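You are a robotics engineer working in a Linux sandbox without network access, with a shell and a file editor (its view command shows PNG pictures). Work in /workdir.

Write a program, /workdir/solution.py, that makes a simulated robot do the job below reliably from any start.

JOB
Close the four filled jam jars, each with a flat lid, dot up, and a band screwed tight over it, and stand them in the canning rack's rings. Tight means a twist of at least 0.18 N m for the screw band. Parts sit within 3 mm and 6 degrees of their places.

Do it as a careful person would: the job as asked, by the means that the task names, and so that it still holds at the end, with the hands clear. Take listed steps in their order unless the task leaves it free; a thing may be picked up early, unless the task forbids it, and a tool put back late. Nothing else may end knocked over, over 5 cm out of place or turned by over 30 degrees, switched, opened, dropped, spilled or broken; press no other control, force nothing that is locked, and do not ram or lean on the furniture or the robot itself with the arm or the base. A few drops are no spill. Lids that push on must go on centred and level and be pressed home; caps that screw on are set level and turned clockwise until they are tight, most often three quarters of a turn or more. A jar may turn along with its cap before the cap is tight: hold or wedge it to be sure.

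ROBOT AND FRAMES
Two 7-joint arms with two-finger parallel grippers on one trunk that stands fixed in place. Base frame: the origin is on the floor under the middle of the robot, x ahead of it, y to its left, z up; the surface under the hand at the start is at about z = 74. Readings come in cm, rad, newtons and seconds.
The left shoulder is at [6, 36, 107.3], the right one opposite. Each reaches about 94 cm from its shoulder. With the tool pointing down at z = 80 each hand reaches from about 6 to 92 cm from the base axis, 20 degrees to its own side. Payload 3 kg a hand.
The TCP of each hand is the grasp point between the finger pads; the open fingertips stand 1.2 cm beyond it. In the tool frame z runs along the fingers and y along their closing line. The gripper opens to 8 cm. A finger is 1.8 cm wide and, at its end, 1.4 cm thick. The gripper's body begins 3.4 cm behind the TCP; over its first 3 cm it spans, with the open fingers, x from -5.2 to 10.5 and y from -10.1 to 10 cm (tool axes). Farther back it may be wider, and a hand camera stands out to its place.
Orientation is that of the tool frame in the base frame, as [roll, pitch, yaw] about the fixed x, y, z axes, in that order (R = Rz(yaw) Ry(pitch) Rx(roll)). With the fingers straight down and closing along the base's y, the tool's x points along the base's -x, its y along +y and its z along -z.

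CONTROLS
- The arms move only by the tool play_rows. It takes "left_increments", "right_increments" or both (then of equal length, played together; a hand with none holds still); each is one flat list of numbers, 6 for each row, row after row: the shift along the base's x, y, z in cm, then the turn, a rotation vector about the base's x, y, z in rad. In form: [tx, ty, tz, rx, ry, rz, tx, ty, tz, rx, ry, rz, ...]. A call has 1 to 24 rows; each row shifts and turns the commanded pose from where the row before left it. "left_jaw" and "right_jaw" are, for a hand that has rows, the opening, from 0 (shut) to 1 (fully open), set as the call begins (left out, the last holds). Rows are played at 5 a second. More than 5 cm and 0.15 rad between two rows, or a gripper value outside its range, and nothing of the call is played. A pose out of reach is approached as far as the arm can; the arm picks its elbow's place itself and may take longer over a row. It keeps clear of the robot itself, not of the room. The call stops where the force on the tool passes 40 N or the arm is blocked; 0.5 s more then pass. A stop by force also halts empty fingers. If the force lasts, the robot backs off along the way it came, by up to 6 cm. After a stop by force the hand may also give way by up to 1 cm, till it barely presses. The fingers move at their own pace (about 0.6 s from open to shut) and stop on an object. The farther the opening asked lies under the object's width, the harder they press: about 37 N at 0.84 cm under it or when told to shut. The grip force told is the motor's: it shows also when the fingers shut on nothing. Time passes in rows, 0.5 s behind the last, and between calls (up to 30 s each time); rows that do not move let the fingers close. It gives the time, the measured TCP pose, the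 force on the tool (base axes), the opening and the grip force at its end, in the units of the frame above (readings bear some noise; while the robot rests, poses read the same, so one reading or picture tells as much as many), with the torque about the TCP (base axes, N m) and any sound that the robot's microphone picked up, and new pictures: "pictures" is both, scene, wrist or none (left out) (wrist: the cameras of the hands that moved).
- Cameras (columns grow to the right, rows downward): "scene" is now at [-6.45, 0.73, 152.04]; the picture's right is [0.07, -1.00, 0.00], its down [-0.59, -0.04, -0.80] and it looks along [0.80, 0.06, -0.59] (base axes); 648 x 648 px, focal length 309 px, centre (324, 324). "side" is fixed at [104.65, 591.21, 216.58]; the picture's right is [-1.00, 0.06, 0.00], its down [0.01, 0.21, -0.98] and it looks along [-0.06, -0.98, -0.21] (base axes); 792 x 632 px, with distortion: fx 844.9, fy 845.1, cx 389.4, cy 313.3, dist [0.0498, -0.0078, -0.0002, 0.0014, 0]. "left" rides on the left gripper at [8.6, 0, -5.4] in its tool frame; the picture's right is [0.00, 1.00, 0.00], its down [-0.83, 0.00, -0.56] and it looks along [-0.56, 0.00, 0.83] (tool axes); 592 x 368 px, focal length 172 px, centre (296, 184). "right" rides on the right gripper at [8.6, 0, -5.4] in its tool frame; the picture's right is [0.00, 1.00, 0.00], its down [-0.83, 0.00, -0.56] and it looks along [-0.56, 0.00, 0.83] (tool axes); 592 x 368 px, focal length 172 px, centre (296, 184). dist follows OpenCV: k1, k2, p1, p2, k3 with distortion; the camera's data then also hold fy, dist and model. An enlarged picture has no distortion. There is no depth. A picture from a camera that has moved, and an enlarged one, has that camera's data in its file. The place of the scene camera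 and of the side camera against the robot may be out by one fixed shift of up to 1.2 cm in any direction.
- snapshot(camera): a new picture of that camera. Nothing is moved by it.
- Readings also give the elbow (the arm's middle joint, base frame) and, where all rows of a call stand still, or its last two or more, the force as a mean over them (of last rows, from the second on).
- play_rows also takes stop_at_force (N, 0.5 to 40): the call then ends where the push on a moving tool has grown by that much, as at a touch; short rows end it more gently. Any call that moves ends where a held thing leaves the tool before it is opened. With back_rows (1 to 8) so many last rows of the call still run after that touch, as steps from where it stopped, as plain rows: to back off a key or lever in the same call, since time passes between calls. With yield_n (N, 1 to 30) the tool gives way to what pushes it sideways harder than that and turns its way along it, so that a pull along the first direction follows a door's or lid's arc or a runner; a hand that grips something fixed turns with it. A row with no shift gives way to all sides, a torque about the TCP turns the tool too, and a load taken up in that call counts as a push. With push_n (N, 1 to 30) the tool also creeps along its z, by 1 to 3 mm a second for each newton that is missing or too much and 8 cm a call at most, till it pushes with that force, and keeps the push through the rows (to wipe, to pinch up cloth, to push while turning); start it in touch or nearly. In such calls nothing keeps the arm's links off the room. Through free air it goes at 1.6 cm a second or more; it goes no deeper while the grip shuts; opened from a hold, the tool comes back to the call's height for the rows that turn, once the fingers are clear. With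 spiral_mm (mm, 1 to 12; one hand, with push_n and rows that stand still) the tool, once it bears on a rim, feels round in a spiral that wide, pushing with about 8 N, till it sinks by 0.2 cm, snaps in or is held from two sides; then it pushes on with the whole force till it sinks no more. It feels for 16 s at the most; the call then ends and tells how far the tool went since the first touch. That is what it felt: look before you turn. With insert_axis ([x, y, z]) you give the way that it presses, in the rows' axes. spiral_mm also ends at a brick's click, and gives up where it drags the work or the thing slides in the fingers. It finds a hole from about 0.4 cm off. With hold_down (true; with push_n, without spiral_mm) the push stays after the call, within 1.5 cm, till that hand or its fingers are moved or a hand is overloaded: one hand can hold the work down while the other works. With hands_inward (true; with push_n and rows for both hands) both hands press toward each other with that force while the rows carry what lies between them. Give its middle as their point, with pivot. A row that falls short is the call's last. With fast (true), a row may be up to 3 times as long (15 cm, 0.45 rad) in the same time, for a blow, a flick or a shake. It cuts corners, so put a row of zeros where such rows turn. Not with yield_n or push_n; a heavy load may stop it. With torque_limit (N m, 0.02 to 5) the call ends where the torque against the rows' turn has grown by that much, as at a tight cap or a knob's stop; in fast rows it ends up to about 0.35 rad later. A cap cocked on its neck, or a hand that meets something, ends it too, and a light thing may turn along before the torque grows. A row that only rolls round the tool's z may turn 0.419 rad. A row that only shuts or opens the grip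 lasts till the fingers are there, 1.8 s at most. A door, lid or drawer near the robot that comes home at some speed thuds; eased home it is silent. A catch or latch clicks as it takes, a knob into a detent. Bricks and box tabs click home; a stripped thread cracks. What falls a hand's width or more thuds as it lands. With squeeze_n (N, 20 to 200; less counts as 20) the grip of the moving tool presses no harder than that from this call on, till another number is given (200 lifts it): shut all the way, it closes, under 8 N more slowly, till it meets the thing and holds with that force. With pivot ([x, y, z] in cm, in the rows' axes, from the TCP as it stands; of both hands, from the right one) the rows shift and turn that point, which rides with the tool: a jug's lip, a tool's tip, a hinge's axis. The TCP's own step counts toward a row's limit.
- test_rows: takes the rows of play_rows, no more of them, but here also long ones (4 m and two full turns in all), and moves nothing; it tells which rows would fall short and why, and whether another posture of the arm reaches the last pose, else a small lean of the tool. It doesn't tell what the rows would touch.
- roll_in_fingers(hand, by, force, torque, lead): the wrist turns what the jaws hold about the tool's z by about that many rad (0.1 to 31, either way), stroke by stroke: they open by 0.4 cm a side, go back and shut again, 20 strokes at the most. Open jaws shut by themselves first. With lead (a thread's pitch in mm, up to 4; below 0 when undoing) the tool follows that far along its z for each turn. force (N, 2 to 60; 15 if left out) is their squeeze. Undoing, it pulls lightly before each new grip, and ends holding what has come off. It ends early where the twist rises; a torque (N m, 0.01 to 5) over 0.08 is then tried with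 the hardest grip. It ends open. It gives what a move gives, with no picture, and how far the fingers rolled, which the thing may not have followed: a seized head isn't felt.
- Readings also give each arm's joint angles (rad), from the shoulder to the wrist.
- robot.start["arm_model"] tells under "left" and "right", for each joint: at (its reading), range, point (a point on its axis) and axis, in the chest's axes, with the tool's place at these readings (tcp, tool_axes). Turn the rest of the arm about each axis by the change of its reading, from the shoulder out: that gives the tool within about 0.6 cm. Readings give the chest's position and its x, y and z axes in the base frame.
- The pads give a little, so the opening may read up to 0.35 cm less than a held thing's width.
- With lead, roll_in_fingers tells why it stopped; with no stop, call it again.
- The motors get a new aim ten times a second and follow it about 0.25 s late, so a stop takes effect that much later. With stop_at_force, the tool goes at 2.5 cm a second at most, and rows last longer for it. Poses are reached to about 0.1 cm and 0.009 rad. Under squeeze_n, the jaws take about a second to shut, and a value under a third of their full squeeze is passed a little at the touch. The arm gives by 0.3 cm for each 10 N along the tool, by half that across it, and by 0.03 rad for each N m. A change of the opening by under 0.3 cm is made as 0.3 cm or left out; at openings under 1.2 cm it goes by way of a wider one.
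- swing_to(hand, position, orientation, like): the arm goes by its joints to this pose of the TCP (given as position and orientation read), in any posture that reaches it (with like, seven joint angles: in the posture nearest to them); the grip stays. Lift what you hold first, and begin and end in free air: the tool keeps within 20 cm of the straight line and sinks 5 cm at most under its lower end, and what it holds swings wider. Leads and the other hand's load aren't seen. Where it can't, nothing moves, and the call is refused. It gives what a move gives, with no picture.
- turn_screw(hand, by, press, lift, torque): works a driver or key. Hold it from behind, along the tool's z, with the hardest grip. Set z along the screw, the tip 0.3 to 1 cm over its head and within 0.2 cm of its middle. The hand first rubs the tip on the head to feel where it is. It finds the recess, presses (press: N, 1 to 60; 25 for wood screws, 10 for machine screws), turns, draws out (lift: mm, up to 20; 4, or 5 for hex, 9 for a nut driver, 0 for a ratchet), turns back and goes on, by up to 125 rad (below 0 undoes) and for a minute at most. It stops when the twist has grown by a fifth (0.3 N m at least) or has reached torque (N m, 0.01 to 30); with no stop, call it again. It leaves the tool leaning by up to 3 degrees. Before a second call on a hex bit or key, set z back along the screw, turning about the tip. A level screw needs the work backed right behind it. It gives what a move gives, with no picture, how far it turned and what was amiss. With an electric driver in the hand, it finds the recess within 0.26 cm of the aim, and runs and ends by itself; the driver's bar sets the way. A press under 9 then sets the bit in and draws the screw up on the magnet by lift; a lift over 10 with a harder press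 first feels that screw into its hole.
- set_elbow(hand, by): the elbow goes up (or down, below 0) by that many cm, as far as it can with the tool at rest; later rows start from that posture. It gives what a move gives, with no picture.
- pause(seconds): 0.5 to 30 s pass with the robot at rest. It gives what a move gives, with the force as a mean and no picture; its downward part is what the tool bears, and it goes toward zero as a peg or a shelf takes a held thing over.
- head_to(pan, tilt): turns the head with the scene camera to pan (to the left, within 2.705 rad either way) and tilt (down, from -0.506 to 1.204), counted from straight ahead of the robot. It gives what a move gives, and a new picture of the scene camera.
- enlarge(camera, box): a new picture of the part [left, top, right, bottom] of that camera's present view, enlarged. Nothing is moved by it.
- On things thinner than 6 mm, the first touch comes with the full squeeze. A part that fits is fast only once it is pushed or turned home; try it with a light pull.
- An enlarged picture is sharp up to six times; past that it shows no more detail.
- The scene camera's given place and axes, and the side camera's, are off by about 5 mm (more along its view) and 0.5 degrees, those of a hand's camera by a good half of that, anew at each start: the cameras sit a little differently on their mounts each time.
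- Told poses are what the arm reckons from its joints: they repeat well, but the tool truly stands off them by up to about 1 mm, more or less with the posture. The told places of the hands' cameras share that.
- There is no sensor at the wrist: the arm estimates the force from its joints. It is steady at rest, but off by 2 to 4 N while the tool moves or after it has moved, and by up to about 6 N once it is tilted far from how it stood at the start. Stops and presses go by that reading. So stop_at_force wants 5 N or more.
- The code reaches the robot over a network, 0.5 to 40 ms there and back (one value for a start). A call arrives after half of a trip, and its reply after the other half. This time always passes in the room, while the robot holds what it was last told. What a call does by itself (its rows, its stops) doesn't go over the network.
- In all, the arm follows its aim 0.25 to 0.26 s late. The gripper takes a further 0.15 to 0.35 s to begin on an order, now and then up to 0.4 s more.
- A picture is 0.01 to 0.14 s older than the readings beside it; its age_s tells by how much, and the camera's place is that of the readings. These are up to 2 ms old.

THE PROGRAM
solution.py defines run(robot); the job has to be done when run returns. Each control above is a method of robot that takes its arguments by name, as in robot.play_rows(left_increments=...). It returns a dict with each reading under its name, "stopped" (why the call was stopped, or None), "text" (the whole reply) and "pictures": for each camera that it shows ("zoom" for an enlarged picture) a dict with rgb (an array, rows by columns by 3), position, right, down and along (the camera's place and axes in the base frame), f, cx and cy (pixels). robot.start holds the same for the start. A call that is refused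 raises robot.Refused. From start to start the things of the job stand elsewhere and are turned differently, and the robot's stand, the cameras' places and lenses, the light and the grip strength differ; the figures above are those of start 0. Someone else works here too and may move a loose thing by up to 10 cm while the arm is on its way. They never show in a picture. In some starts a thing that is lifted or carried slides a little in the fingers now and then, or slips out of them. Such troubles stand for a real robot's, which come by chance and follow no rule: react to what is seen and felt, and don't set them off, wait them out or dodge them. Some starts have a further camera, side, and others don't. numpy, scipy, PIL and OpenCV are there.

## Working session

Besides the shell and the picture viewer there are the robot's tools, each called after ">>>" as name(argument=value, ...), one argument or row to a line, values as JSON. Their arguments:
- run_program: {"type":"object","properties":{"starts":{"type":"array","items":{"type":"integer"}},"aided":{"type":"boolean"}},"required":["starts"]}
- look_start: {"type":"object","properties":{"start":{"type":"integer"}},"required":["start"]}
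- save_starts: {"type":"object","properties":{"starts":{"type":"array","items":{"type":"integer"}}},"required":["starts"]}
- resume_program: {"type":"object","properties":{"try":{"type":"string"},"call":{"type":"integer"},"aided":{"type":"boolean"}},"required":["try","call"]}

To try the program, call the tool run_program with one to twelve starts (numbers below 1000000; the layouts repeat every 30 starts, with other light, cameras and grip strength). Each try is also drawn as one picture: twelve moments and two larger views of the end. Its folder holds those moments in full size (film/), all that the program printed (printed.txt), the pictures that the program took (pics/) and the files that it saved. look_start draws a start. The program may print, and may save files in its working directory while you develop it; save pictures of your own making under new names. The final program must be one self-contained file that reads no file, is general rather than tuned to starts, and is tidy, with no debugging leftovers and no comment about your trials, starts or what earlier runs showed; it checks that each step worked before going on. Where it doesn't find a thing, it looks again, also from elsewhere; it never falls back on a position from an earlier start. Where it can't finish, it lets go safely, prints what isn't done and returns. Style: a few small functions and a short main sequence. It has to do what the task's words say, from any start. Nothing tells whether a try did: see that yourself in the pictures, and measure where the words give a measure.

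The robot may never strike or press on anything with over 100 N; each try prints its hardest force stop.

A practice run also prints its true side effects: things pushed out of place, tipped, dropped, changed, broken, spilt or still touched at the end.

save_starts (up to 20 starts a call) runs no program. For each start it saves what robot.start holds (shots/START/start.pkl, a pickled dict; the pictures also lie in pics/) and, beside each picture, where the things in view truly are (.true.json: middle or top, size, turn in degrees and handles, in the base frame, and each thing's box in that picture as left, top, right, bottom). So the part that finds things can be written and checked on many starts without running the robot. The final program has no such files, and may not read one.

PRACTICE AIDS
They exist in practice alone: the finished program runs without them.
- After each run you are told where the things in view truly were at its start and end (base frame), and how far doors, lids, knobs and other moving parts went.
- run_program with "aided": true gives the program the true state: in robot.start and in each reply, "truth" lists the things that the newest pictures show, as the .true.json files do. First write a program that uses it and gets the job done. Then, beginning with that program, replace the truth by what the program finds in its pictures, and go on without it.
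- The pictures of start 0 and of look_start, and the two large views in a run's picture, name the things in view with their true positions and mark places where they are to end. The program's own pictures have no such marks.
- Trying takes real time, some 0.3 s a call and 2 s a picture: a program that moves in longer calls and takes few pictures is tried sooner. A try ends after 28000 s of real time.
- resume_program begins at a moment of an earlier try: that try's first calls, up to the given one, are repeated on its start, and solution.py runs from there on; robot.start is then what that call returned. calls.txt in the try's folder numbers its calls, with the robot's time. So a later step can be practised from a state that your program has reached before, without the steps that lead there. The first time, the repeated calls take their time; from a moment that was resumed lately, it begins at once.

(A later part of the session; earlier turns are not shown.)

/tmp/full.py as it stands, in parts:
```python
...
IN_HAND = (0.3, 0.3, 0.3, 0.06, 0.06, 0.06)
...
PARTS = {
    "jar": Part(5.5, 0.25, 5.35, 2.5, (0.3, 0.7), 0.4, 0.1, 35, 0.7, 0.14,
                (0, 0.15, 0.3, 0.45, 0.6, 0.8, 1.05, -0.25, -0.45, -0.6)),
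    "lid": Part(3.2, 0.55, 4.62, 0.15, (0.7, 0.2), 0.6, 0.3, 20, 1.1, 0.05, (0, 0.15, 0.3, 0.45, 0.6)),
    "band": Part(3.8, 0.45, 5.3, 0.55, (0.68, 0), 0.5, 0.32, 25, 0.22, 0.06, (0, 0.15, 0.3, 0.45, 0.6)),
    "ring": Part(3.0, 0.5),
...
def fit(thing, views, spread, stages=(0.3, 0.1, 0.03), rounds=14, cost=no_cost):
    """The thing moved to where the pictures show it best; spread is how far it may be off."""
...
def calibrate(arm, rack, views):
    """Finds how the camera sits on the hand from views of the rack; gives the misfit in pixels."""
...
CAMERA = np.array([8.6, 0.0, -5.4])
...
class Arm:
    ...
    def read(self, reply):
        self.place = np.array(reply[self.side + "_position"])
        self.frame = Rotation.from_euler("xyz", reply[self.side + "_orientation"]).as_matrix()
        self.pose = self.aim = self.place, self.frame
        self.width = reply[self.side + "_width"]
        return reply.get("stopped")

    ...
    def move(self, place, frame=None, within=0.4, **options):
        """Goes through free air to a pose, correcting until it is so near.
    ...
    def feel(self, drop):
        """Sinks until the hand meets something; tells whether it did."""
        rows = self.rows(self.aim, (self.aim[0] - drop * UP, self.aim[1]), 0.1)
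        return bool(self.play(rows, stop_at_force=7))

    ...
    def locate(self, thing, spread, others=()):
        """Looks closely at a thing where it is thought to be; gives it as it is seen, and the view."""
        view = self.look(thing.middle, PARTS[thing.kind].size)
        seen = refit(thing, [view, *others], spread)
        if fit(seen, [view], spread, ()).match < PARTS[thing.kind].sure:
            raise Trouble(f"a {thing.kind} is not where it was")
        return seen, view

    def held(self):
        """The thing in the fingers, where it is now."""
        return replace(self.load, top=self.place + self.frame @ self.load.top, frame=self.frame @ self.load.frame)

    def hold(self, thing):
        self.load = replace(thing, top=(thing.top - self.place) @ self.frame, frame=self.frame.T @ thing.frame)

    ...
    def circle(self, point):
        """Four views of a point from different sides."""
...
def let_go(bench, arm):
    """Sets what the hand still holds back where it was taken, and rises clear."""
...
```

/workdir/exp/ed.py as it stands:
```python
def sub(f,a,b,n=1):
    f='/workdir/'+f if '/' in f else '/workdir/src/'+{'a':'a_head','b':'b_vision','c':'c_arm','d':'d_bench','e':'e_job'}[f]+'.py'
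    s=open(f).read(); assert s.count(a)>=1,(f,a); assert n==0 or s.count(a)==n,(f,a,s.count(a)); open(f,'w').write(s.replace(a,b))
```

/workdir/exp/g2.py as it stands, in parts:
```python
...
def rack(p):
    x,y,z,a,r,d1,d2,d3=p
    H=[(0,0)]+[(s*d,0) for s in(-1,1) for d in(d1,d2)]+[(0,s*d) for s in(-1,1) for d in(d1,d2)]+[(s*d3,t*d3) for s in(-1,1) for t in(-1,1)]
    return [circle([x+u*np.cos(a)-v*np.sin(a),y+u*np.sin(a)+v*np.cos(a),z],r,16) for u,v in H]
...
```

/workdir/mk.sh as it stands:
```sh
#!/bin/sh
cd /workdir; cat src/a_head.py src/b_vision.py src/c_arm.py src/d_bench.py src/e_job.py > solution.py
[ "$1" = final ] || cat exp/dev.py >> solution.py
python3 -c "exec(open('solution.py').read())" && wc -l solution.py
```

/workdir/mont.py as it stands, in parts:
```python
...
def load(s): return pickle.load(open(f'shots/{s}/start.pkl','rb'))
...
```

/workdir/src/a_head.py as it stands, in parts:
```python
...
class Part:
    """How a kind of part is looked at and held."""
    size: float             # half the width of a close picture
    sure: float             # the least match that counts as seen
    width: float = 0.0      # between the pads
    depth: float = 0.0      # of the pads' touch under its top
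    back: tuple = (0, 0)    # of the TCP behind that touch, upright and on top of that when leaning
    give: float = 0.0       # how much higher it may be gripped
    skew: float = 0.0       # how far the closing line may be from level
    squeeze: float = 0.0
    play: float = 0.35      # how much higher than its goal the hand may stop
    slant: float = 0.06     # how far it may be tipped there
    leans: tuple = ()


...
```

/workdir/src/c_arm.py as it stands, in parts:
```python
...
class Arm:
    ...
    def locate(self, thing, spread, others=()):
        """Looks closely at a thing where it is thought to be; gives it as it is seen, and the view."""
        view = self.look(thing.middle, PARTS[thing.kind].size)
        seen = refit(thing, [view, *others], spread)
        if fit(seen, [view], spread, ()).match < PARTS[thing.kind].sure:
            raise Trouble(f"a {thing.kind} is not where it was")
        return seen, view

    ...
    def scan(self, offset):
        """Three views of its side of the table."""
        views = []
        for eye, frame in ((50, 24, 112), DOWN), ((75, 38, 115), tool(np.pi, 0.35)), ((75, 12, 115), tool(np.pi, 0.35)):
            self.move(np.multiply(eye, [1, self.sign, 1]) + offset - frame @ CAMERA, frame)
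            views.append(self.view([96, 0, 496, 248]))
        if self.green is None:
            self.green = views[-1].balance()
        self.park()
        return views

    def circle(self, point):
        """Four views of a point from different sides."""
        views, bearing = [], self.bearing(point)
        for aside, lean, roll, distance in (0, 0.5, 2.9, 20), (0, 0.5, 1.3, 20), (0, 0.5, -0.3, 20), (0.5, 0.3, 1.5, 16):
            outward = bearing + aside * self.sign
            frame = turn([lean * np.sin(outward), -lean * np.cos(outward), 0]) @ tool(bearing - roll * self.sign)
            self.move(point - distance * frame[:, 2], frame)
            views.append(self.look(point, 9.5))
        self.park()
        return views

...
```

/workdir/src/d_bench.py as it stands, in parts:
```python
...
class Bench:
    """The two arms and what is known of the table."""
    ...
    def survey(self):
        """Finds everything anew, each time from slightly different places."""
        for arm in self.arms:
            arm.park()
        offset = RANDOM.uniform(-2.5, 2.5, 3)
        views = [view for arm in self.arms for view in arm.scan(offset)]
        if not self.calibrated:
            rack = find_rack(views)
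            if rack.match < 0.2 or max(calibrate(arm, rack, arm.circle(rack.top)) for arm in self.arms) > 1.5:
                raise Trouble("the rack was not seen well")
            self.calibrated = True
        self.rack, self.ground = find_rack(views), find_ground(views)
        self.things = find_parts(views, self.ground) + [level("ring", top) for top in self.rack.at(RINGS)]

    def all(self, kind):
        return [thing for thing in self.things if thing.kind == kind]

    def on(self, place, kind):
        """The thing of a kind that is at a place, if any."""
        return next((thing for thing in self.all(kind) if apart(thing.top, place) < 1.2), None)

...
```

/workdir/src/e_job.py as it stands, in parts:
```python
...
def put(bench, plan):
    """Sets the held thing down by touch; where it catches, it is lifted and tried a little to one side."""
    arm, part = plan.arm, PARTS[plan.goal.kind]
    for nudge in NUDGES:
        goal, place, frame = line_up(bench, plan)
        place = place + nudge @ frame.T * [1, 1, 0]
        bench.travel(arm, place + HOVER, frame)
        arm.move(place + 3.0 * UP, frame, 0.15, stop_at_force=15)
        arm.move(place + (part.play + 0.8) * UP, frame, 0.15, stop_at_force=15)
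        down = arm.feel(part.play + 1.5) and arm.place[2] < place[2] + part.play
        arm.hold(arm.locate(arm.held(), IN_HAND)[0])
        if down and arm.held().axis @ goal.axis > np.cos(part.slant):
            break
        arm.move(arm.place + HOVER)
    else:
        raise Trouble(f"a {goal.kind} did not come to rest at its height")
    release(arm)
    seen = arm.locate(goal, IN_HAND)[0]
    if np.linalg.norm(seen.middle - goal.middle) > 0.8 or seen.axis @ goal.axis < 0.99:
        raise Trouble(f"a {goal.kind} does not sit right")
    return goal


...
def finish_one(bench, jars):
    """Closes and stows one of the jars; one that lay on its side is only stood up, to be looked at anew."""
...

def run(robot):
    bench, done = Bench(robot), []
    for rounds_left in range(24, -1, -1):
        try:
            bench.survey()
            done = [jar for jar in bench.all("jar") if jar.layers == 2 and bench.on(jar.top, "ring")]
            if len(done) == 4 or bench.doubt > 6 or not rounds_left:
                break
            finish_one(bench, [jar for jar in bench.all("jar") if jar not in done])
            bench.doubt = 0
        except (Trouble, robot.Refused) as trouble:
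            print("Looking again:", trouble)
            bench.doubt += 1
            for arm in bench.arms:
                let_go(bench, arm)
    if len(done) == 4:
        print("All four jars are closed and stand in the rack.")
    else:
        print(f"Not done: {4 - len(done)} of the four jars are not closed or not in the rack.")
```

```bash
cd /workdir && cat > /tmp/p.py <<'EOF'
exec(open('exp/ed.py').read())
sub('c','''        if fit(seen, [view], spread, ()).match < PARTS[thing.kind].sure:
''','''        if fit(seen, [view], spread, ()).match < PARTS[thing.kind].sure * (0.6 if self.load else 1):
''')
sub('a','''# the least match that counts as seen''','''# the least match that counts as seen, with no load in the way''')
sub('c','''            self.move(np.multiply(eye, [1, self.sign, 1]) + offset - frame @ CAMERA, frame)
''','''            self.move(np.multiply(eye, [1, self.sign, 1]) + offset - frame @ CAMERA, frame, within=4)
''')
sub('c','''    def circle(self, point):''','''    def circle(self, point, offset):''')
sub('c','''            self.move(point - distance * frame[:, 2], frame)
''','''            self.move(point + offset * [0.5, 0.5, 0] - distance * frame[:, 2], frame, within=4)
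''')
sub('d','arm.circle(rack.top))','arm.circle(rack.top, offset))')
sub('d','''            if rack.match < 0.2 or max(calibrate(arm, rack, arm.circle(rack.top, offset)) for arm in self.arms) > 1.5:
''','''            misfits = (calibrate(arm, rack, arm.circle(rack.top, offset)) for arm in self.arms)
            if rack.match < 0.2 or max(misfits) > 1.5:
''')
sub('e','''        down = arm.feel(part.play + 1.5) and arm.place[2] < place[2] + part.play
        arm.hold(arm.locate(arm.held(), IN_HAND)[0])
        if down and arm.held().axis @ goal.axis > np.cos(part.slant):
''','''        touched = arm.feel(part.play + 1.5)
        seen = arm.locate(arm.held(), IN_HAND)[0]
        arm.hold(seen)
        if touched and seen.top[2] < goal.top[2] + part.play and seen.axis @ goal.axis > np.cos(part.slant):
''')
sub('a','# how much higher than its goal the hand may stop','# how much higher than its goal it may come to rest')
sub('e','''            for arm in bench.arms:
                let_go(bench, arm)
''','''            for arm in bench.arms:
                let_go(bench, arm)
            if bench.doubt > 7:
                break
''')
EOF
python3 /tmp/p.py && ./mk.sh && python3 - <<'EOF'
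import glob,pickle,numpy as np,re
# seen height vs hand height after each touch of a band / lid
for kind in 'band','lid':
  R=[]
  for d in sorted(glob.glob('runs/03[014]_*')):
    try: L=pickle.load(open(d+'/locs.pkl','rb'))
    except: continue
    for i,l in enumerate(L[:-1]):
        if l['guess']['kind']==kind and i>=2 and L[i-1]['guess']['kind']==kind and L[i-2]['guess']['kind']=='jar' and l['pose'][0][2]<84.5 and L[i-1]['pose'][0][2]>87 and np.linalg.norm(l['seen']['top']-l['pose'][0])<2:
            R.append((l['seen']['top'][2],l['guess']['top'][2],np.degrees(np.arccos(l['seen']['frame'][2,2])),L[i+1]['guess']['kind']==kind))
  R=np.array(R); ok=R[:,3]>0
  print(kind,'accepted',ok.sum(),np.sort(R[ok,0])[[0,1,-4,-3,-2,-1]].round(2),'refused',[tuple(r[:3].round(2).tolist()) for r in R[~ok][np.argsort(R[~ok,0])][:16]])
EOF
```

```text
1160 solution.py
band accepted 142 [81.99 82.02 82.59 82.6  82.61 82.62] refused [(82.51, 83.12, 1.04), (82.51, 82.52, 6.47), (82.63, 82.61, 6.85), (82.7, 82.66, 6.85), (82.71, 82.69, 5.99), (82.73, 82.73, 7.48), (82.75, 82.75, 4.55), (82.75, 82.77, 6.32), (82.8, 82.74, 8.99), (82.82, 82.76, 1.61), (82.86, 82.78, 4.03), (82.88, 82.86, 1.6), (82.89, 82.81, 1.56), (82.9, 82.86, 4.14), (82.9, 82.87, 1.87), (82.91, 82.93, 2.39)]
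lid accepted 139 [81.87 81.99 82.53 82.56 82.62 82.64] refused []
```

```bash
cd /workdir && cat > /tmp/p.py <<'EOF'
s=open('src/e_job.py').read()
s=s[:s.index('def run(robot):')]+'''def run(robot):
    bench, done = Bench(robot), []
    for _ in range(25):
        try:
            bench.survey()
            done = [jar for jar in bench.all("jar") if jar.layers == 2 and bench.on(jar.top, "ring")]
            if len(done) == 4:
                print("All four jars are closed and stand in the rack.")
                return
            finish_one(bench, [jar for jar in bench.all("jar") if jar not in done])
            bench.doubt = 0
        except (Trouble, robot.Refused) as trouble:
            print("Looking again:", trouble)
            for arm in bench.arms:
                let_go(bench, arm)
            bench.doubt += 1
            if bench.doubt > 7:
                break
    print(f"Not done: {4 - len(done)} of the four jars are not closed or not in the rack.")
'''
open('src/e_job.py','w').write(s)
EOF
python3 /tmp/p.py && ./mk.sh && cp -r src src_bak8; grep -h -E 'out of reach|fell short' runs/03[014]*/log.txt | grep -v 'joint 1 at its end' | cut -c1-200 | head; grep -c -E 'out of reach' runs/03[014]*/log.txt | grep -v ':0'; grep -h ' cal ' runs/03[014]*/log.txt | awk '{print $NF}' | sort -n | tail -5
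```

```text
1158 solution.py
[34 t63] TROUBLE the left arm fell short
[34 t63] LETGO left [69.29 -5.96 91.33] 8.01 <run_path>.Trouble: the left arm fell short
[67 t126] TROUBLE the left arm fell short
[67 t126] LETGO left [69.39 -5.82 91.32] 8.01 <run_path>.Trouble: the left arm fell short
[100 t190] TROUBLE the left arm fell short
[100 t190] LETGO left [69.44 -5.64 91.25] 8.01 <run_path>.Trouble: the left arm fell short
[133 t253] TROUBLE the left arm fell short
[133 t253] LETGO left [69.25 -6.   91.35] 8.01 <run_path>.Trouble: the left arm fell short
[166 t316] TROUBLE the left arm fell short
[166 t316] LETGO left [69.26 -5.9  91.37] 8.01 <run_path>.Trouble: the left arm fell short
runs/034_start53/log.txt:75
0.48
0.5
0.55
0.56
0.72
```

>>> run_program(
  starts=[53,83,81,65,73,33,39,41,38,52,85,77],
  aided=false,
)

```text
start 53: the program ran to its end; ended at 1423 s after 799 calls; force stops 0; side effects: none; picture: runs/035_start53/film.png
truly, at the start (base frame, cm): canning rack middle [75.2, -8.0, 77.2], turned -90.0 degrees; filled jam jar middle [70.0, 13.5, 78.2], turned -88.0 degrees; flat jar lid middle [82.0, -24.5, 76.7], turned -90.0 degrees; filled jam jar middle [88.0, 20.9, 77.9], turned -44.0 degrees; flat jar lid middle [82.0, -32.5, 76.7], turned -90.0 degrees; filled jam jar middle [60.3, 9.5, 78.2], turned -34.0 degrees; flat jar lid middle [74.0, -24.5, 76.7], turned -90.0 degrees; filled jam jar middle [71.3, 26.2, 78.2], turned 10.0 degrees; flat jar lid middle [74.0, -32.5, 76.7], turned -90.0 degrees; screw band middle [77.6, -42.9, 75.5], turned 110.0 degrees; screw band middle [60.2, -2.7, 75.5], turned 139.0 degrees; screw band middle [61.0, -34.7, 75.5], turned -167.0 degrees; screw band middle [68.5, -40.2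, 75.5], turned -90.0 degrees; canning board middle [73.0, -8.0, 74.4], turned -90.0 degrees; lid stand middle [78.0, -28.5, 75.6], turned -90.0 degrees
truly, at the end (base frame, cm): canning rack middle [75.7, -7.7, 77.2], turned -90.0 degrees; filled jam jar middle [80.1, -3.3, 78.9], turned -1.0 degrees; flat jar lid middle [80.1, -3.3, 82.3], turned 36.0 degrees; filled jam jar middle [71.4, -3.3, 78.9], turned -136.0 degrees; flat jar lid middle [71.5, -3.4, 82.3], turned 138.0 degrees; filled jam jar middle [80.2, -12.0, 78.9], turned -155.0 degrees; flat jar lid middle [80.1, -12.0, 82.3], turned 159.0 degrees; filled jam jar middle [71.1, -11.9, 78.9], turned -131.0 degrees; flat jar lid middle [71.2, -11.9, 82.3], turned 177.0 degrees; screw band middle [71.1, -11.9, 82.0], turned -66.0 degrees; screw band middle [80.1, -3.3, 82.0], turned 138.0 degrees; screw band middle [80.2, -12.0, 82.0], turned 19.0 degrees; screw band middle [71.4, -3.3, 82.0], turned 54.0 degrees
All four jars are closed and stand in the rack.

start 83: the program ran to its end; ended at 1395 s after 776 calls; force stops 1, the hardest at 40 N; side effects: none; picture: runs/035_start83/film.png
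truly, at the start (base frame, cm): canning rack middle [75.2, -8.0, 77.2], turned -90.0 degrees; filled jam jar middle [70.0, 13.5, 78.2], turned -88.0 degrees; flat jar lid middle [82.0, -24.5, 76.7], turned -90.0 degrees; filled jam jar middle [88.0, 20.9, 77.9], turned -44.0 degrees; flat jar lid middle [82.0, -32.5, 76.7], turned -90.0 degrees; filled jam jar middle [60.3, 9.5, 78.2], turned -34.0 degrees; flat jar lid middle [74.0, -24.5, 76.7], turned -90.0 degrees; filled jam jar middle [71.3, 26.2, 78.2], turned 10.0 degrees; flat jar lid middle [74.0, -32.5, 76.7], turned -90.0 degrees; screw band middle [77.6, -42.9, 75.5], turned 110.0 degrees; screw band middle [60.2, -2.7, 75.5], turned 139.0 degrees; screw band middle [61.0, -34.7, 75.5], turned -167.0 degrees; screw band middle [68.5, -40.2, 75.5], turned -90.0 degrees; lid stand middle [78.0, -28.5, 75.6], turned -90.0 degrees; canning board middle [73.0, -8.0, 74.4], turned -90.0 degrees
truly, at the end (base frame, cm): canning rack middle [75.5, -7.9, 77.2], turned -89.0 degrees; filled jam jar middle [79.8, -3.4, 78.9], turned -126.0 degrees; flat jar lid middle [79.8, -3.4, 82.3], turned -87.0 degrees; filled jam jar middle [71.1, -3.6, 78.9], turned -49.0 degrees; flat jar lid middle [71.1, -3.6, 82.3], turned -118.0 degrees; filled jam jar middle [79.9, -12.2, 78.9], turned -167.0 degrees; flat jar lid middle [79.9, -12.2, 82.3], turned 126.0 degrees; filled jam jar middle [71.2, -12.3, 78.9], turned -155.0 degrees; flat jar lid middle [71.2, -12.3, 82.3], turned 154.0 degrees; screw band middle [71.2, -12.3, 82.0], turned -92.0 degrees; screw band middle [79.8, -3.4, 82.0], turned 8.0 degrees; screw band middle [79.9, -12.2, 82.0], turned -5.0 degrees; screw band middle [71.1, -3.6, 82.0], turned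 160.0 degrees
All four jars are closed and stand in the rack.

start 81: the program ran to its end; ended at 1457 s after 855 calls; force stops 0; side effects: none; picture: runs/035_start81/film.png
truly, at the start (base frame, cm): canning rack middle [75.2, -8.0, 77.2], turned -90.0 degrees; filled jam jar middle [83.9, 8.5, 78.2], turned 17.0 degrees; flat jar lid middle [82.0, -24.5, 76.7], turned -90.0 degrees; filled jam jar middle [82.3, 19.2, 78.2], turned -6.0 degrees; flat jar lid middle [82.0, -32.5, 76.7], turned -90.0 degrees; filled jam jar middle [62.8, 11.1, 78.2], turned -10.0 degrees; flat jar lid middle [74.0, -24.5, 76.7], turned -90.0 degrees; filled jam jar middle [73.3, 17.4, 78.2], turned -154.0 degrees; flat jar lid middle [74.0, -32.5, 76.7], turned -90.0 degrees; screw band middle [77.6, -44.6, 75.4], turned 2.0 degrees; screw band middle [60.1, -41.5, 75.5], turned -105.0 degrees; screw band middle [59.4, -31.2, 75.4], turned -177.0 degrees; screw band middle [68.5, -40.2, 75.5], turned -90.0 degrees; lid stand middle [78.0, -28.5, 75.6], turned -90.0 degrees
truly, at the end (base frame, cm): canning rack middle [75.4, -8.0, 77.2], turned -90.0 degrees; filled jam jar middle [79.7, -3.6, 78.9], turned 60.0 degrees; flat jar lid middle [79.7, -3.7, 82.3], turned -68.0 degrees; filled jam jar middle [79.7, -12.5, 78.9], turned -135.0 degrees; flat jar lid middle [71.2, -3.6, 82.3], turned 130.0 degrees; filled jam jar middle [71.1, -12.5, 78.9], turned -126.0 degrees; flat jar lid middle [79.7, -12.5, 82.3], turned 142.0 degrees; filled jam jar middle [71.1, -3.6, 78.9], turned 27.0 degrees; flat jar lid middle [71.0, -12.4, 82.3], turned -176.0 degrees; screw band middle [71.1, -3.6, 82.0], turned 72.0 degrees; screw band middle [71.1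, -12.5, 82.0], turned 84.0 degrees; screw band middle [79.7, -3.6, 82.0], turned 165.0 degrees; screw band middle [79.7, -12.5, 82.0], turned 96.0 degrees
All four jars are closed and stand in the rack.

start 65: the program ran to its end; ended at 1352 s after 759 calls; force stops 0; side effects: none; picture: runs/035_start65/film.png
truly, at the start (base frame, cm): canning rack middle [75.3, -7.3, 77.2], turned -89.0 degrees; filled jam jar middle [79.4, 16.3, 78.2], turned 7.0 degrees; flat jar lid middle [82.3, -23.7, 76.7], turned -89.0 degrees; filled jam jar middle [60.2, 2.9, 78.2], turned 72.0 degrees; flat jar lid middle [82.5, -31.7, 76.7], turned -89.0 degrees; filled jam jar middle [62.8, 18.1, 78.2], turned 9.0 degrees; flat jar lid middle [74.3, -23.8, 76.7], turned -89.0 degrees; filled jam jar middle [71.0, 25.6, 78.2], turned 38.0 degrees; flat jar lid middle [74.5, -31.8, 76.7], turned -89.0 degrees; screw band middle [83.8, -40.4, 75.5], turned 34.0 degrees; screw band middle [59.3, -21.3, 75.3], turned -148.0 degrees; screw band middle [59.8, -30.6, 75.4], turned 163.0 degrees; screw band middle [61.5, -43.9, 75.2], turned -55.0 degrees; canning board middle [73.1, -7.3, 74.4], turned -89.0 degrees; canning leaflet middle [98.7, -3.3, 87.3], turned -88.0 degrees; lid stand middle [78.4, -27.7, 75.6], turned -89.0 degrees
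truly, at the end (base frame, cm): canning rack middle [75.9, -6.9, 77.2], turned -89.0 degrees; filled jam jar middle [80.3, -2.3, 78.9], turned -56.0 degrees; flat jar lid middle [80.3, -2.4, 82.3], turned -104.0 degrees; filled jam jar middle [80.4, -11.2, 78.9], turned -79.0 degrees; flat jar lid middle [71.4, -2.5, 82.3], turned 110.0 degrees; filled jam jar middle [71.5, -2.5, 78.9], turned 169.0 degrees; flat jar lid middle [80.3, -11.2, 82.3], turned 111.0 degrees; filled jam jar middle [71.5, -11.2, 78.9], turned -108.0 degrees; flat jar lid middle [71.5, -11.2, 82.3], turned 174.0 degrees; screw band middle [80.4, -11.2, 82.0], turned -176.0 degrees; screw band middle [80.3, -2.3, 82.0], turned 170.0 degrees; screw band middle [71.5, -2.5, 82.0], turned -42.0 degrees; screw band middle [71.5, -11.2, 82.0], turned 94.0 degrees
All four jars are closed and stand in the rack.

start 73: the program ran to its end; ended at 1616 s after 883 calls; force stops 0; side effects: none; picture: runs/035_start73/film.png
truly, at the start (base frame, cm): canning rack middle [75.2, 2.0, 77.2], turned -90.0 degrees; filled jam jar middle [54.6, 14.4, 76.6], turned -94.0 degrees; flat jar lid middle [82.0, -14.5, 76.7], turned -90.0 degrees; filled jam jar middle [65.3, 28.6, 78.2], turned 99.0 degrees; flat jar lid middle [82.0, -22.5, 76.7], turned -90.0 degrees; filled jam jar middle [58.2, -0.8, 77.9], turned -123.0 degrees; flat jar lid middle [74.0, -14.5, 76.7], turned -90.0 degrees; filled jam jar middle [73.2, 36.5, 78.2], turned 17.0 degrees; flat jar lid middle [74.0, -22.5, 76.7], turned -90.0 degrees; screw band middle [85.8, -34.8, 75.2], turned 64.0 degrees; screw band middle [59.5, -10.6, 75.5], turned -80.0 degrees; screw band middle [59.2, -21.4, 75.4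], turned 109.0 degrees; screw band middle [67.9, -33.9, 75.5], turned -179.0 degrees; canning board middle [73.0, 2.0, 74.4], turned -90.0 degrees; lid stand middle [78.0, -18.5, 75.6], turned -90.0 degrees; canning leaflet middle [101.1, -3.5, 87.3], turned -90.0 degrees
truly, at the end (base frame, cm): canning rack middle [75.3, 2.0, 77.2], turned -90.0 degrees; filled jam jar middle [71.0, 6.5, 78.9], turned -103.0 degrees; flat jar lid middle [79.8, 6.4, 82.3], turned -27.0 degrees; filled jam jar middle [79.7, -2.4, 78.9], turned -54.0 degrees; flat jar lid middle [71.0, 6.6, 82.3], turned 103.0 degrees; filled jam jar middle [79.8, 6.4, 78.9], turned 68.0 degrees; flat jar lid middle [79.7, -2.5, 82.3], turned -173.0 degrees; filled jam jar middle [71.0, -2.3, 78.9], turned -107.0 degrees; flat jar lid middle [71.0, -2.3, 82.3], turned -164.0 degrees; screw band middle [71.0, 6.5, 82.0], turned 92.0 degrees; screw band middle [79.8, 6.4, 82.0], turned 21.0 degrees; screw band middle [79.7, -2.4, 82.0], turned -76.0 degrees; screw band middle [71.0, -2.3, 82.0], turned 23.0 degrees
Looking again: the left arm was stopped: stopped in row 4 (left hand): the held thing left the 
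All four jars are closed and stand in the rack.

start 33: the program ran to its end; ended at 1394 s after 792 calls; force stops 1, the hardest at 40 N; side effects: none; picture: runs/035_start33/film.png
truly, at the start (base frame, cm): canning rack middle [75.2, 2.0, 77.2], turned -90.0 degrees; filled jam jar middle [58.0, 25.5, 77.8], turned 102.0 degrees; flat jar lid middle [82.0, -14.5, 76.7], turned -90.0 degrees; filled jam jar middle [86.2, 28.9, 78.2], turned -81.0 degrees; flat jar lid middle [82.0, -22.5, 76.7], turned -90.0 degrees; filled jam jar middle [79.1, 19.0, 78.2], turned 27.0 degrees; flat jar lid middle [74.0, -14.5, 76.7], turned -90.0 degrees; filled jam jar middle [70.7, 34.0, 78.2], turned -100.0 degrees; flat jar lid middle [74.0, -22.5, 76.7], turned -90.0 degrees; screw band middle [84.5, -32.8, 75.4], turned -159.0 degrees; screw band middle [60.5, -8.7, 75.5], turned -23.0 degrees; screw band middle [64.5, -21.8, 75.5], turned -90.0 degrees; screw band middle [65.1, -30.0, 75.5], turned 94.0 degrees; canning board middle [73.0, 2.0, 74.4], turned -90.0 degrees; lid stand middle [78.0, -18.5, 75.6], turned -90.0 degrees
truly, at the end (base frame, cm): canning rack middle [75.3, 2.0, 77.2], turned -90.0 degrees; filled jam jar middle [71.0, -2.4, 78.9], turned -89.0 degrees; flat jar lid middle [79.6, 6.4, 82.3], turned 55.0 degrees; filled jam jar middle [79.6, -2.5, 78.9], turned -164.0 degrees; flat jar lid middle [71.0, 6.4, 82.3], turned -2.0 degrees; filled jam jar middle [79.7, 6.3, 78.9], turned -138.0 degrees; flat jar lid middle [79.7, -2.5, 82.3], turned -104.0 degrees; filled jam jar middle [70.9, 6.4, 78.9], turned -52.0 degrees; flat jar lid middle [70.9, -2.4, 82.3], turned 169.0 degrees; screw band middle [70.9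, 6.4, 82.0], turned 120.0 degrees; screw band middle [79.7, 6.3, 82.0], turned 67.0 degrees; screw band middle [79.6, -2.5, 82.0], turned 174.0 degrees; screw band middle [71.0, -2.4, 82.0], turned -92.0 degrees
All four jars are closed and stand in the rack.

start 39: the program ran to its end; ended at 1401 s after 784 calls; force stops 0; side effects: none; picture: runs/035_start39/film.png
truly, at the start (base frame, cm): canning rack middle [75.2, 12.0, 77.2], turned -90.0 degrees; filled jam jar middle [58.1, 35.5, 77.9], turned 129.0 degrees; flat jar lid middle [82.0, -4.5, 76.7], turned -90.0 degrees; filled jam jar middle [60.8, 20.9, 78.2], turned 165.0 degrees; flat jar lid middle [82.0, -12.5, 76.7], turned -90.0 degrees; filled jam jar middle [69.0, 29.5, 78.2], turned -70.0 degrees; flat jar lid middle [74.0, -4.5, 76.7], turned -90.0 degrees; filled jam jar middle [72.9, 43.9, 78.2], turned -38.0 degrees; flat jar lid middle [74.0, -12.5, 76.7], turned -90.0 degrees; screw band middle [86.7, -19.8, 75.4], turned 99.0 degrees; screw band middle [68.1, -20.7, 75.5], turned -107.0 degrees; screw band middle [65.7, -6.7, 75.5], turned 101.0 degrees; screw band middle [59.1, 10.6, 75.4], turned -59.0 degrees; canning board middle [73.0, 12.0, 74.4], turned -90.0 degrees; lid stand middle [78.0, -8.5, 75.6], turned -90.0 degrees
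truly, at the end (base frame, cm): canning rack middle [75.3, 12.0, 77.2], turned -90.0 degrees; filled jam jar middle [70.9, 7.7, 78.9], turned -16.0 degrees; flat jar lid middle [79.7, 16.5, 82.3], turned 100.0 degrees; filled jam jar middle [79.7, 7.5, 78.9], turned -44.0 degrees; flat jar lid middle [71.1, 16.5, 82.3], turned 169.0 degrees; filled jam jar middle [79.7, 16.5, 78.9], turned 179.0 degrees; flat jar lid middle [79.8, 7.5, 82.3], turned 35.0 degrees; filled jam jar middle [71.0, 16.5, 78.9], turned -101.0 degrees; flat jar lid middle [70.8, 7.6, 82.3], turned -138.0 degrees; screw band middle [71.0, 16.5, 82.0], turned -128.0 degrees; screw band middle [70.9, 7.7, 82.0], turned 113.0 degrees; screw band middle [79.7, 7.5, 82.0], turned -153.0 degrees; screw band middle [79.7, 16.5, 82.0], turned 95.0 degrees; desk fan vanes middle [25.6, -79.4, 79.7], turned to 0.0 degrees (shut 0.0, open 180.0)
truly, parts that move: desk fan vanes turns from 0 (shut) to 180 (open) degrees: 0 at the start, 0 to 0 on the way, 0 at the end
All four jars are closed and stand in the rack.

start 41: the program ran to its end; ended at 1422 s after 808 calls; force stops 0; side effects: none; picture: runs/035_start41/film.png
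truly, at the start (base frame, cm): canning rack middle [75.2, 12.0, 77.2], turned -90.0 degrees; filled jam jar middle [58.1, 25.0, 77.9], turned 163.0 degrees; flat jar lid middle [82.0, -4.5, 76.7], turned -90.0 degrees; filled jam jar middle [81.7, 35.1, 78.2], turned -171.0 degrees; flat jar lid middle [82.0, -12.5, 76.7], turned -90.0 degrees; filled jam jar middle [70.2, 28.6, 78.2], turned 16.0 degrees; flat jar lid middle [74.0, -4.5, 76.7], turned -90.0 degrees; filled jam jar middle [69.4, 43.3, 78.2], turned -172.0 degrees; flat jar lid middle [74.0, -12.5, 76.7], turned -90.0 degrees; screw band middle [79.5, -24.2, 75.5], turned -24.0 degrees; screw band middle [62.4, -4.6, 75.5], turned -59.0 degrees; screw band middle [62.2, -15.8, 75.5], turned 36.0 degrees; screw band middle [60.5, -24.8, 75.2], turned -103.0 degrees; canning board middle [73.0, 12.0, 74.4], turned -90.0 degrees; lid stand middle [78.0, -8.5, 75.6], turned -90.0 degrees
truly, at the end (base frame, cm): canning rack middle [75.3, 12.1, 77.2], turned -90.0 degrees; filled jam jar middle [70.9, 16.5, 78.9], turned -87.0 degrees; flat jar lid middle [79.7, 16.5, 82.3], turned 44.0 degrees; filled jam jar middle [79.7, 7.7, 78.9], turned -14.0 degrees; flat jar lid middle [70.9, 16.5, 82.3], turned 20.0 degrees; filled jam jar middle [79.7, 16.6, 78.9], turned -98.0 degrees; flat jar lid middle [79.7, 7.7, 82.3], turned 118.0 degrees; filled jam jar middle [70.9, 7.8, 78.9], turned 56.0 degrees; flat jar lid middle [70.9, 7.7, 82.3], turned -162.0 degrees; screw band middle [70.9, 16.5, 82.0], turned 50.0 degrees; screw band middle [79.7, 16.6, 82.0], turned 104.0 degrees; screw band middle [79.7, 7.7, 82.0], turned 139.0 degrees; screw band middle [70.9, 7.8, 82.0], turned 86.0 degrees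; desk fan vanes middle [25.6, -79.4, 79.7], turned to 0.0 degrees (shut 0.0, open 180.0)
truly, parts that move: desk fan vanes turns from 0 (shut) to 180 (open) degrees: 0 at the start, 0 to 0 on the way, 0 at the end
All four jars are closed and stand in the rack.

start 38: the program ran to its end; ended at 1402 s after 789 calls; force stops 0; side effects: none; picture: runs/035_start38/film.png
truly, at the start (base frame, cm): canning rack middle [75.1, 0.7, 77.2], turned -85.0 degrees; filled jam jar middle [85.0, 19.8, 78.2], turned 11.0 degrees; flat jar lid middle [82.4, -14.5, 76.7], turned -89.0 degrees; filled jam jar middle [87.6, 34.1, 77.9], turned -117.0 degrees; flat jar lid middle [82.5, -22.5, 76.7], turned -89.0 degrees; filled jam jar middle [63.7, 19.3, 78.2], turned -52.0 degrees; flat jar lid middle [74.4, -14.6, 76.7], turned -89.0 degrees; filled jam jar middle [70.3, 34.9, 78.2], turned 44.0 degrees; flat jar lid middle [74.5, -22.6, 76.7], turned -89.0 degrees; screw band middle [85.0, -30.1, 75.5], turned 128.0 degrees; screw band middle [58.9, 5.1, 75.3], turned 20.0 degrees; screw band middle [61.0, -30.8, 75.5], turned -17.0 degrees; screw band middle [60.2, -17.3, 75.5], turned 91.0 degrees; lid stand middle [78.5, -18.6, 75.6], turned -89.0 degrees; canning board middle [73.2, 1.8, 74.4], turned -89.0 degrees
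truly, at the end (base frame, cm): canning rack middle [75.2, 0.7, 77.2], turned -85.0 degrees; filled jam jar middle [79.2, 5.6, 78.9], turned -159.0 degrees; flat jar lid middle [79.1, 5.6, 82.3], turned 11.0 degrees; filled jam jar middle [70.5, 4.6, 78.9], turned 122.0 degrees; flat jar lid middle [70.5, 4.6, 82.3], turned -159.0 degrees; filled jam jar middle [80.0, -3.3, 78.9], turned 172.0 degrees; flat jar lid middle [79.9, -3.3, 82.3], turned -73.0 degrees; filled jam jar middle [71.4, -4.1, 78.9], turned -59.0 degrees; flat jar lid middle [71.4, -4.0, 82.3], turned -164.0 degrees; screw band middle [70.5, 4.6, 82.0], turned 165.0 degrees; screw band middle [79.2, 5.6, 82.0], turned 142.0 degrees; screw band middle [71.4, -4.1, 82.0], turned -164.0 degrees; screw band middle [80.0, -3.3, 82.0], turned -123.0 degrees
All four jars are closed and stand in the rack.

start 52: the program ran to its end; ended at 1438 s after 807 calls; force stops 0; side effects: none; picture: runs/035_start52/film.png
truly, at the start (base frame, cm): canning rack middle [75.2, 2.0, 77.2], turned -90.0 degrees; filled jam jar middle [85.7, 22.1, 78.2], turned -17.0 degrees; flat jar lid middle [82.0, -14.5, 76.7], turned -90.0 degrees; filled jam jar middle [87.9, 34.6, 77.9], turned -27.0 degrees; flat jar lid middle [82.0, -22.5, 76.7], turned -90.0 degrees; filled jam jar middle [64.9, 24.5, 78.2], turned 166.0 degrees; flat jar lid middle [74.0, -14.5, 76.7], turned -90.0 degrees; filled jam jar middle [72.9, 31.0, 78.2], turned -165.0 degrees; flat jar lid middle [74.0, -22.5, 76.7], turned -90.0 degrees; screw band middle [78.2, -32.5, 75.5], turned 26.0 degrees; screw band middle [62.2, -16.2, 75.5], turned -93.0 degrees; screw band middle [59.0, -2.1, 75.3], turned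 -25.0 degrees; screw band middle [64.9, -30.9, 75.5], turned 48.0 degrees; lid stand middle [78.0, -18.5, 75.6], turned -90.0 degrees; canning board middle [73.0, 2.0, 74.4], turned -90.0 degrees
truly, at the end (base frame, cm): canning rack middle [75.3, 2.0, 77.2], turned -90.0 degrees; filled jam jar middle [79.7, 6.3, 78.9], turned 167.0 degrees; flat jar lid middle [79.8, 6.3, 82.3], turned 3.0 degrees; filled jam jar middle [70.9, -2.4, 78.9], turned 99.0 degrees; flat jar lid middle [71.0, 6.3, 82.3], turned 97.0 degrees; filled jam jar middle [79.8, -2.4, 78.9], turned 48.0 degrees; flat jar lid middle [79.8, -2.3, 82.3], turned 119.0 degrees; filled jam jar middle [70.9, 6.4, 78.9], turned -16.0 degrees; flat jar lid middle [70.8, -2.4, 82.3], turned -6.0 degrees; screw band middle [70.9, 6.4, 82.0], turned 129.0 degrees; screw band middle [79.8, -2.4, 82.0], turned 85.0 degrees; screw band middle [79.7, 6.3, 82.0], turned 103.0 degrees; screw band middle [70.9, -2.4, 82.0], turned 47.0 degrees
All four jars are closed and stand in the rack.

start 85: the program ran to its end; ended at 1544 s after 821 calls; force stops 0; side effects: none; picture: runs/035_start85/film.png
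truly, at the start (base frame, cm): canning rack middle [75.5, 3.9, 77.2], turned -88.0 degrees; filled jam jar middle [54.1, 2.0, 76.6], turned -81.0 degrees; flat jar lid middle [82.9, -12.3, 76.7], turned -88.0 degrees; filled jam jar middle [81.4, 29.6, 78.2], turned 118.0 degrees; flat jar lid middle [83.2, -20.3, 76.7], turned -88.0 degrees; filled jam jar middle [67.7, 19.4, 78.2], turned -20.0 degrees; flat jar lid middle [74.9, -12.6, 76.7], turned -88.0 degrees; filled jam jar middle [70.1, 28.4, 78.2], turned -142.0 degrees; flat jar lid middle [75.2, -20.6, 76.7], turned -88.0 degrees; screw band middle [81.8, -29.3, 75.5], turned -34.0 degrees; screw band middle [80.3, 19.7, 75.5], turned 20.0 degrees; screw band middle [60.1, -19.4, 75.3], turned -49.0 degrees; screw band middle [60.8, -30.9, 75.3], turned -81.0 degrees; lid stand middle [79.0, -16.5, 75.6], turned -88.0 degrees; canning board middle [73.3, 3.8, 74.4], turned -88.0 degrees
truly, at the end (base frame, cm): canning rack middle [75.6, 3.9, 77.2], turned -88.0 degrees; filled jam jar middle [71.5, -0.8, 78.9], turned -87.0 degrees; flat jar lid middle [79.8, 8.5, 82.3], turned 61.0 degrees; filled jam jar middle [80.2, -0.3, 78.9], turned -41.0 degrees; flat jar lid middle [71.2, 8.2, 82.3], turned -164.0 degrees; filled jam jar middle [79.9, 8.5, 78.9], turned -177.0 degrees; flat jar lid middle [80.1, -0.2, 82.3], turned 93.0 degrees; filled jam jar middle [71.1, 8.1, 78.9], turned 178.0 degrees; flat jar lid middle [71.5, -0.7, 82.3], turned -143.0 degrees; screw band middle [71.1, 8.1, 82.0], turned -117.0 degrees; screw band middle [79.9, 8.5, 82.0], turned -17.0 degrees; screw band middle [80.2, -0.3, 82.0], turned 123.0 degrees; screw band middle [71.5, -0.8, 82.0], turned 145.0 degrees
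Looking again: a jar is not where it was
All four jars are closed and stand in the rack.

start 77: the program ran to its end; ended at 1523 s after 829 calls; force stops 0; side effects: none; picture: runs/035_start77/film.png
truly, at the start (base frame, cm): canning rack middle [80.2, 7.0, 77.2], turned -90.0 degrees; filled jam jar middle [59.3, 24.7, 76.7], turned -90.0 degrees; flat jar lid middle [87.0, -9.5, 76.7], turned -90.0 degrees; filled jam jar middle [82.7, 34.4, 78.2], turned 16.0 degrees; flat jar lid middle [87.0, -17.5, 76.7], turned -90.0 degrees; filled jam jar middle [81.4, 24.0, 78.2], turned 93.0 degrees; flat jar lid middle [79.0, -9.5, 76.7], turned -90.0 degrees; filled jam jar middle [74.0, 34.5, 78.2], turned -45.0 degrees; flat jar lid middle [79.0, -17.5, 76.7], turned -90.0 degrees; screw band middle [64.4, -27.9, 75.2], turned -73.0 degrees; screw band middle [69.5, -8.0, 75.5], turned -90.0 degrees; screw band middle [67.3, -15.8, 75.5], turned 72.0 degrees; screw band middle [73.5, -27.8, 75.5], turned 165.0 degrees; canning board middle [78.0, 7.0, 74.4], turned -90.0 degrees
truly, at the end (base frame, cm): canning rack middle [80.4, 7.1, 77.2], turned -90.0 degrees; filled jam jar middle [75.9, 2.6, 78.9], turned -125.0 degrees; flat jar lid middle [84.8, 11.4, 82.3], turned -14.0 degrees; filled jam jar middle [84.7, 2.6, 78.9], turned -13.0 degrees; flat jar lid middle [76.0, 11.4, 82.3], turned 45.0 degrees; filled jam jar middle [84.9, 11.4, 78.9], turned -160.0 degrees; flat jar lid middle [84.8, 2.7, 82.3], turned 19.0 degrees; filled jam jar middle [76.0, 11.3, 78.9], turned -178.0 degrees; flat jar lid middle [75.9, 2.7, 82.3], turned 106.0 degrees; screw band middle [75.9, 2.6, 82.0], turned 58.0 degrees; screw band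 middle [84.9, 11.4, 82.0], turned 112.0 degrees; screw band middle [84.7, 2.6, 82.0], turned -12.0 degrees; screw band middle [76.0, 11.3, 82.0], turned -16.0 degrees
All four jars are closed and stand in the rack.
```

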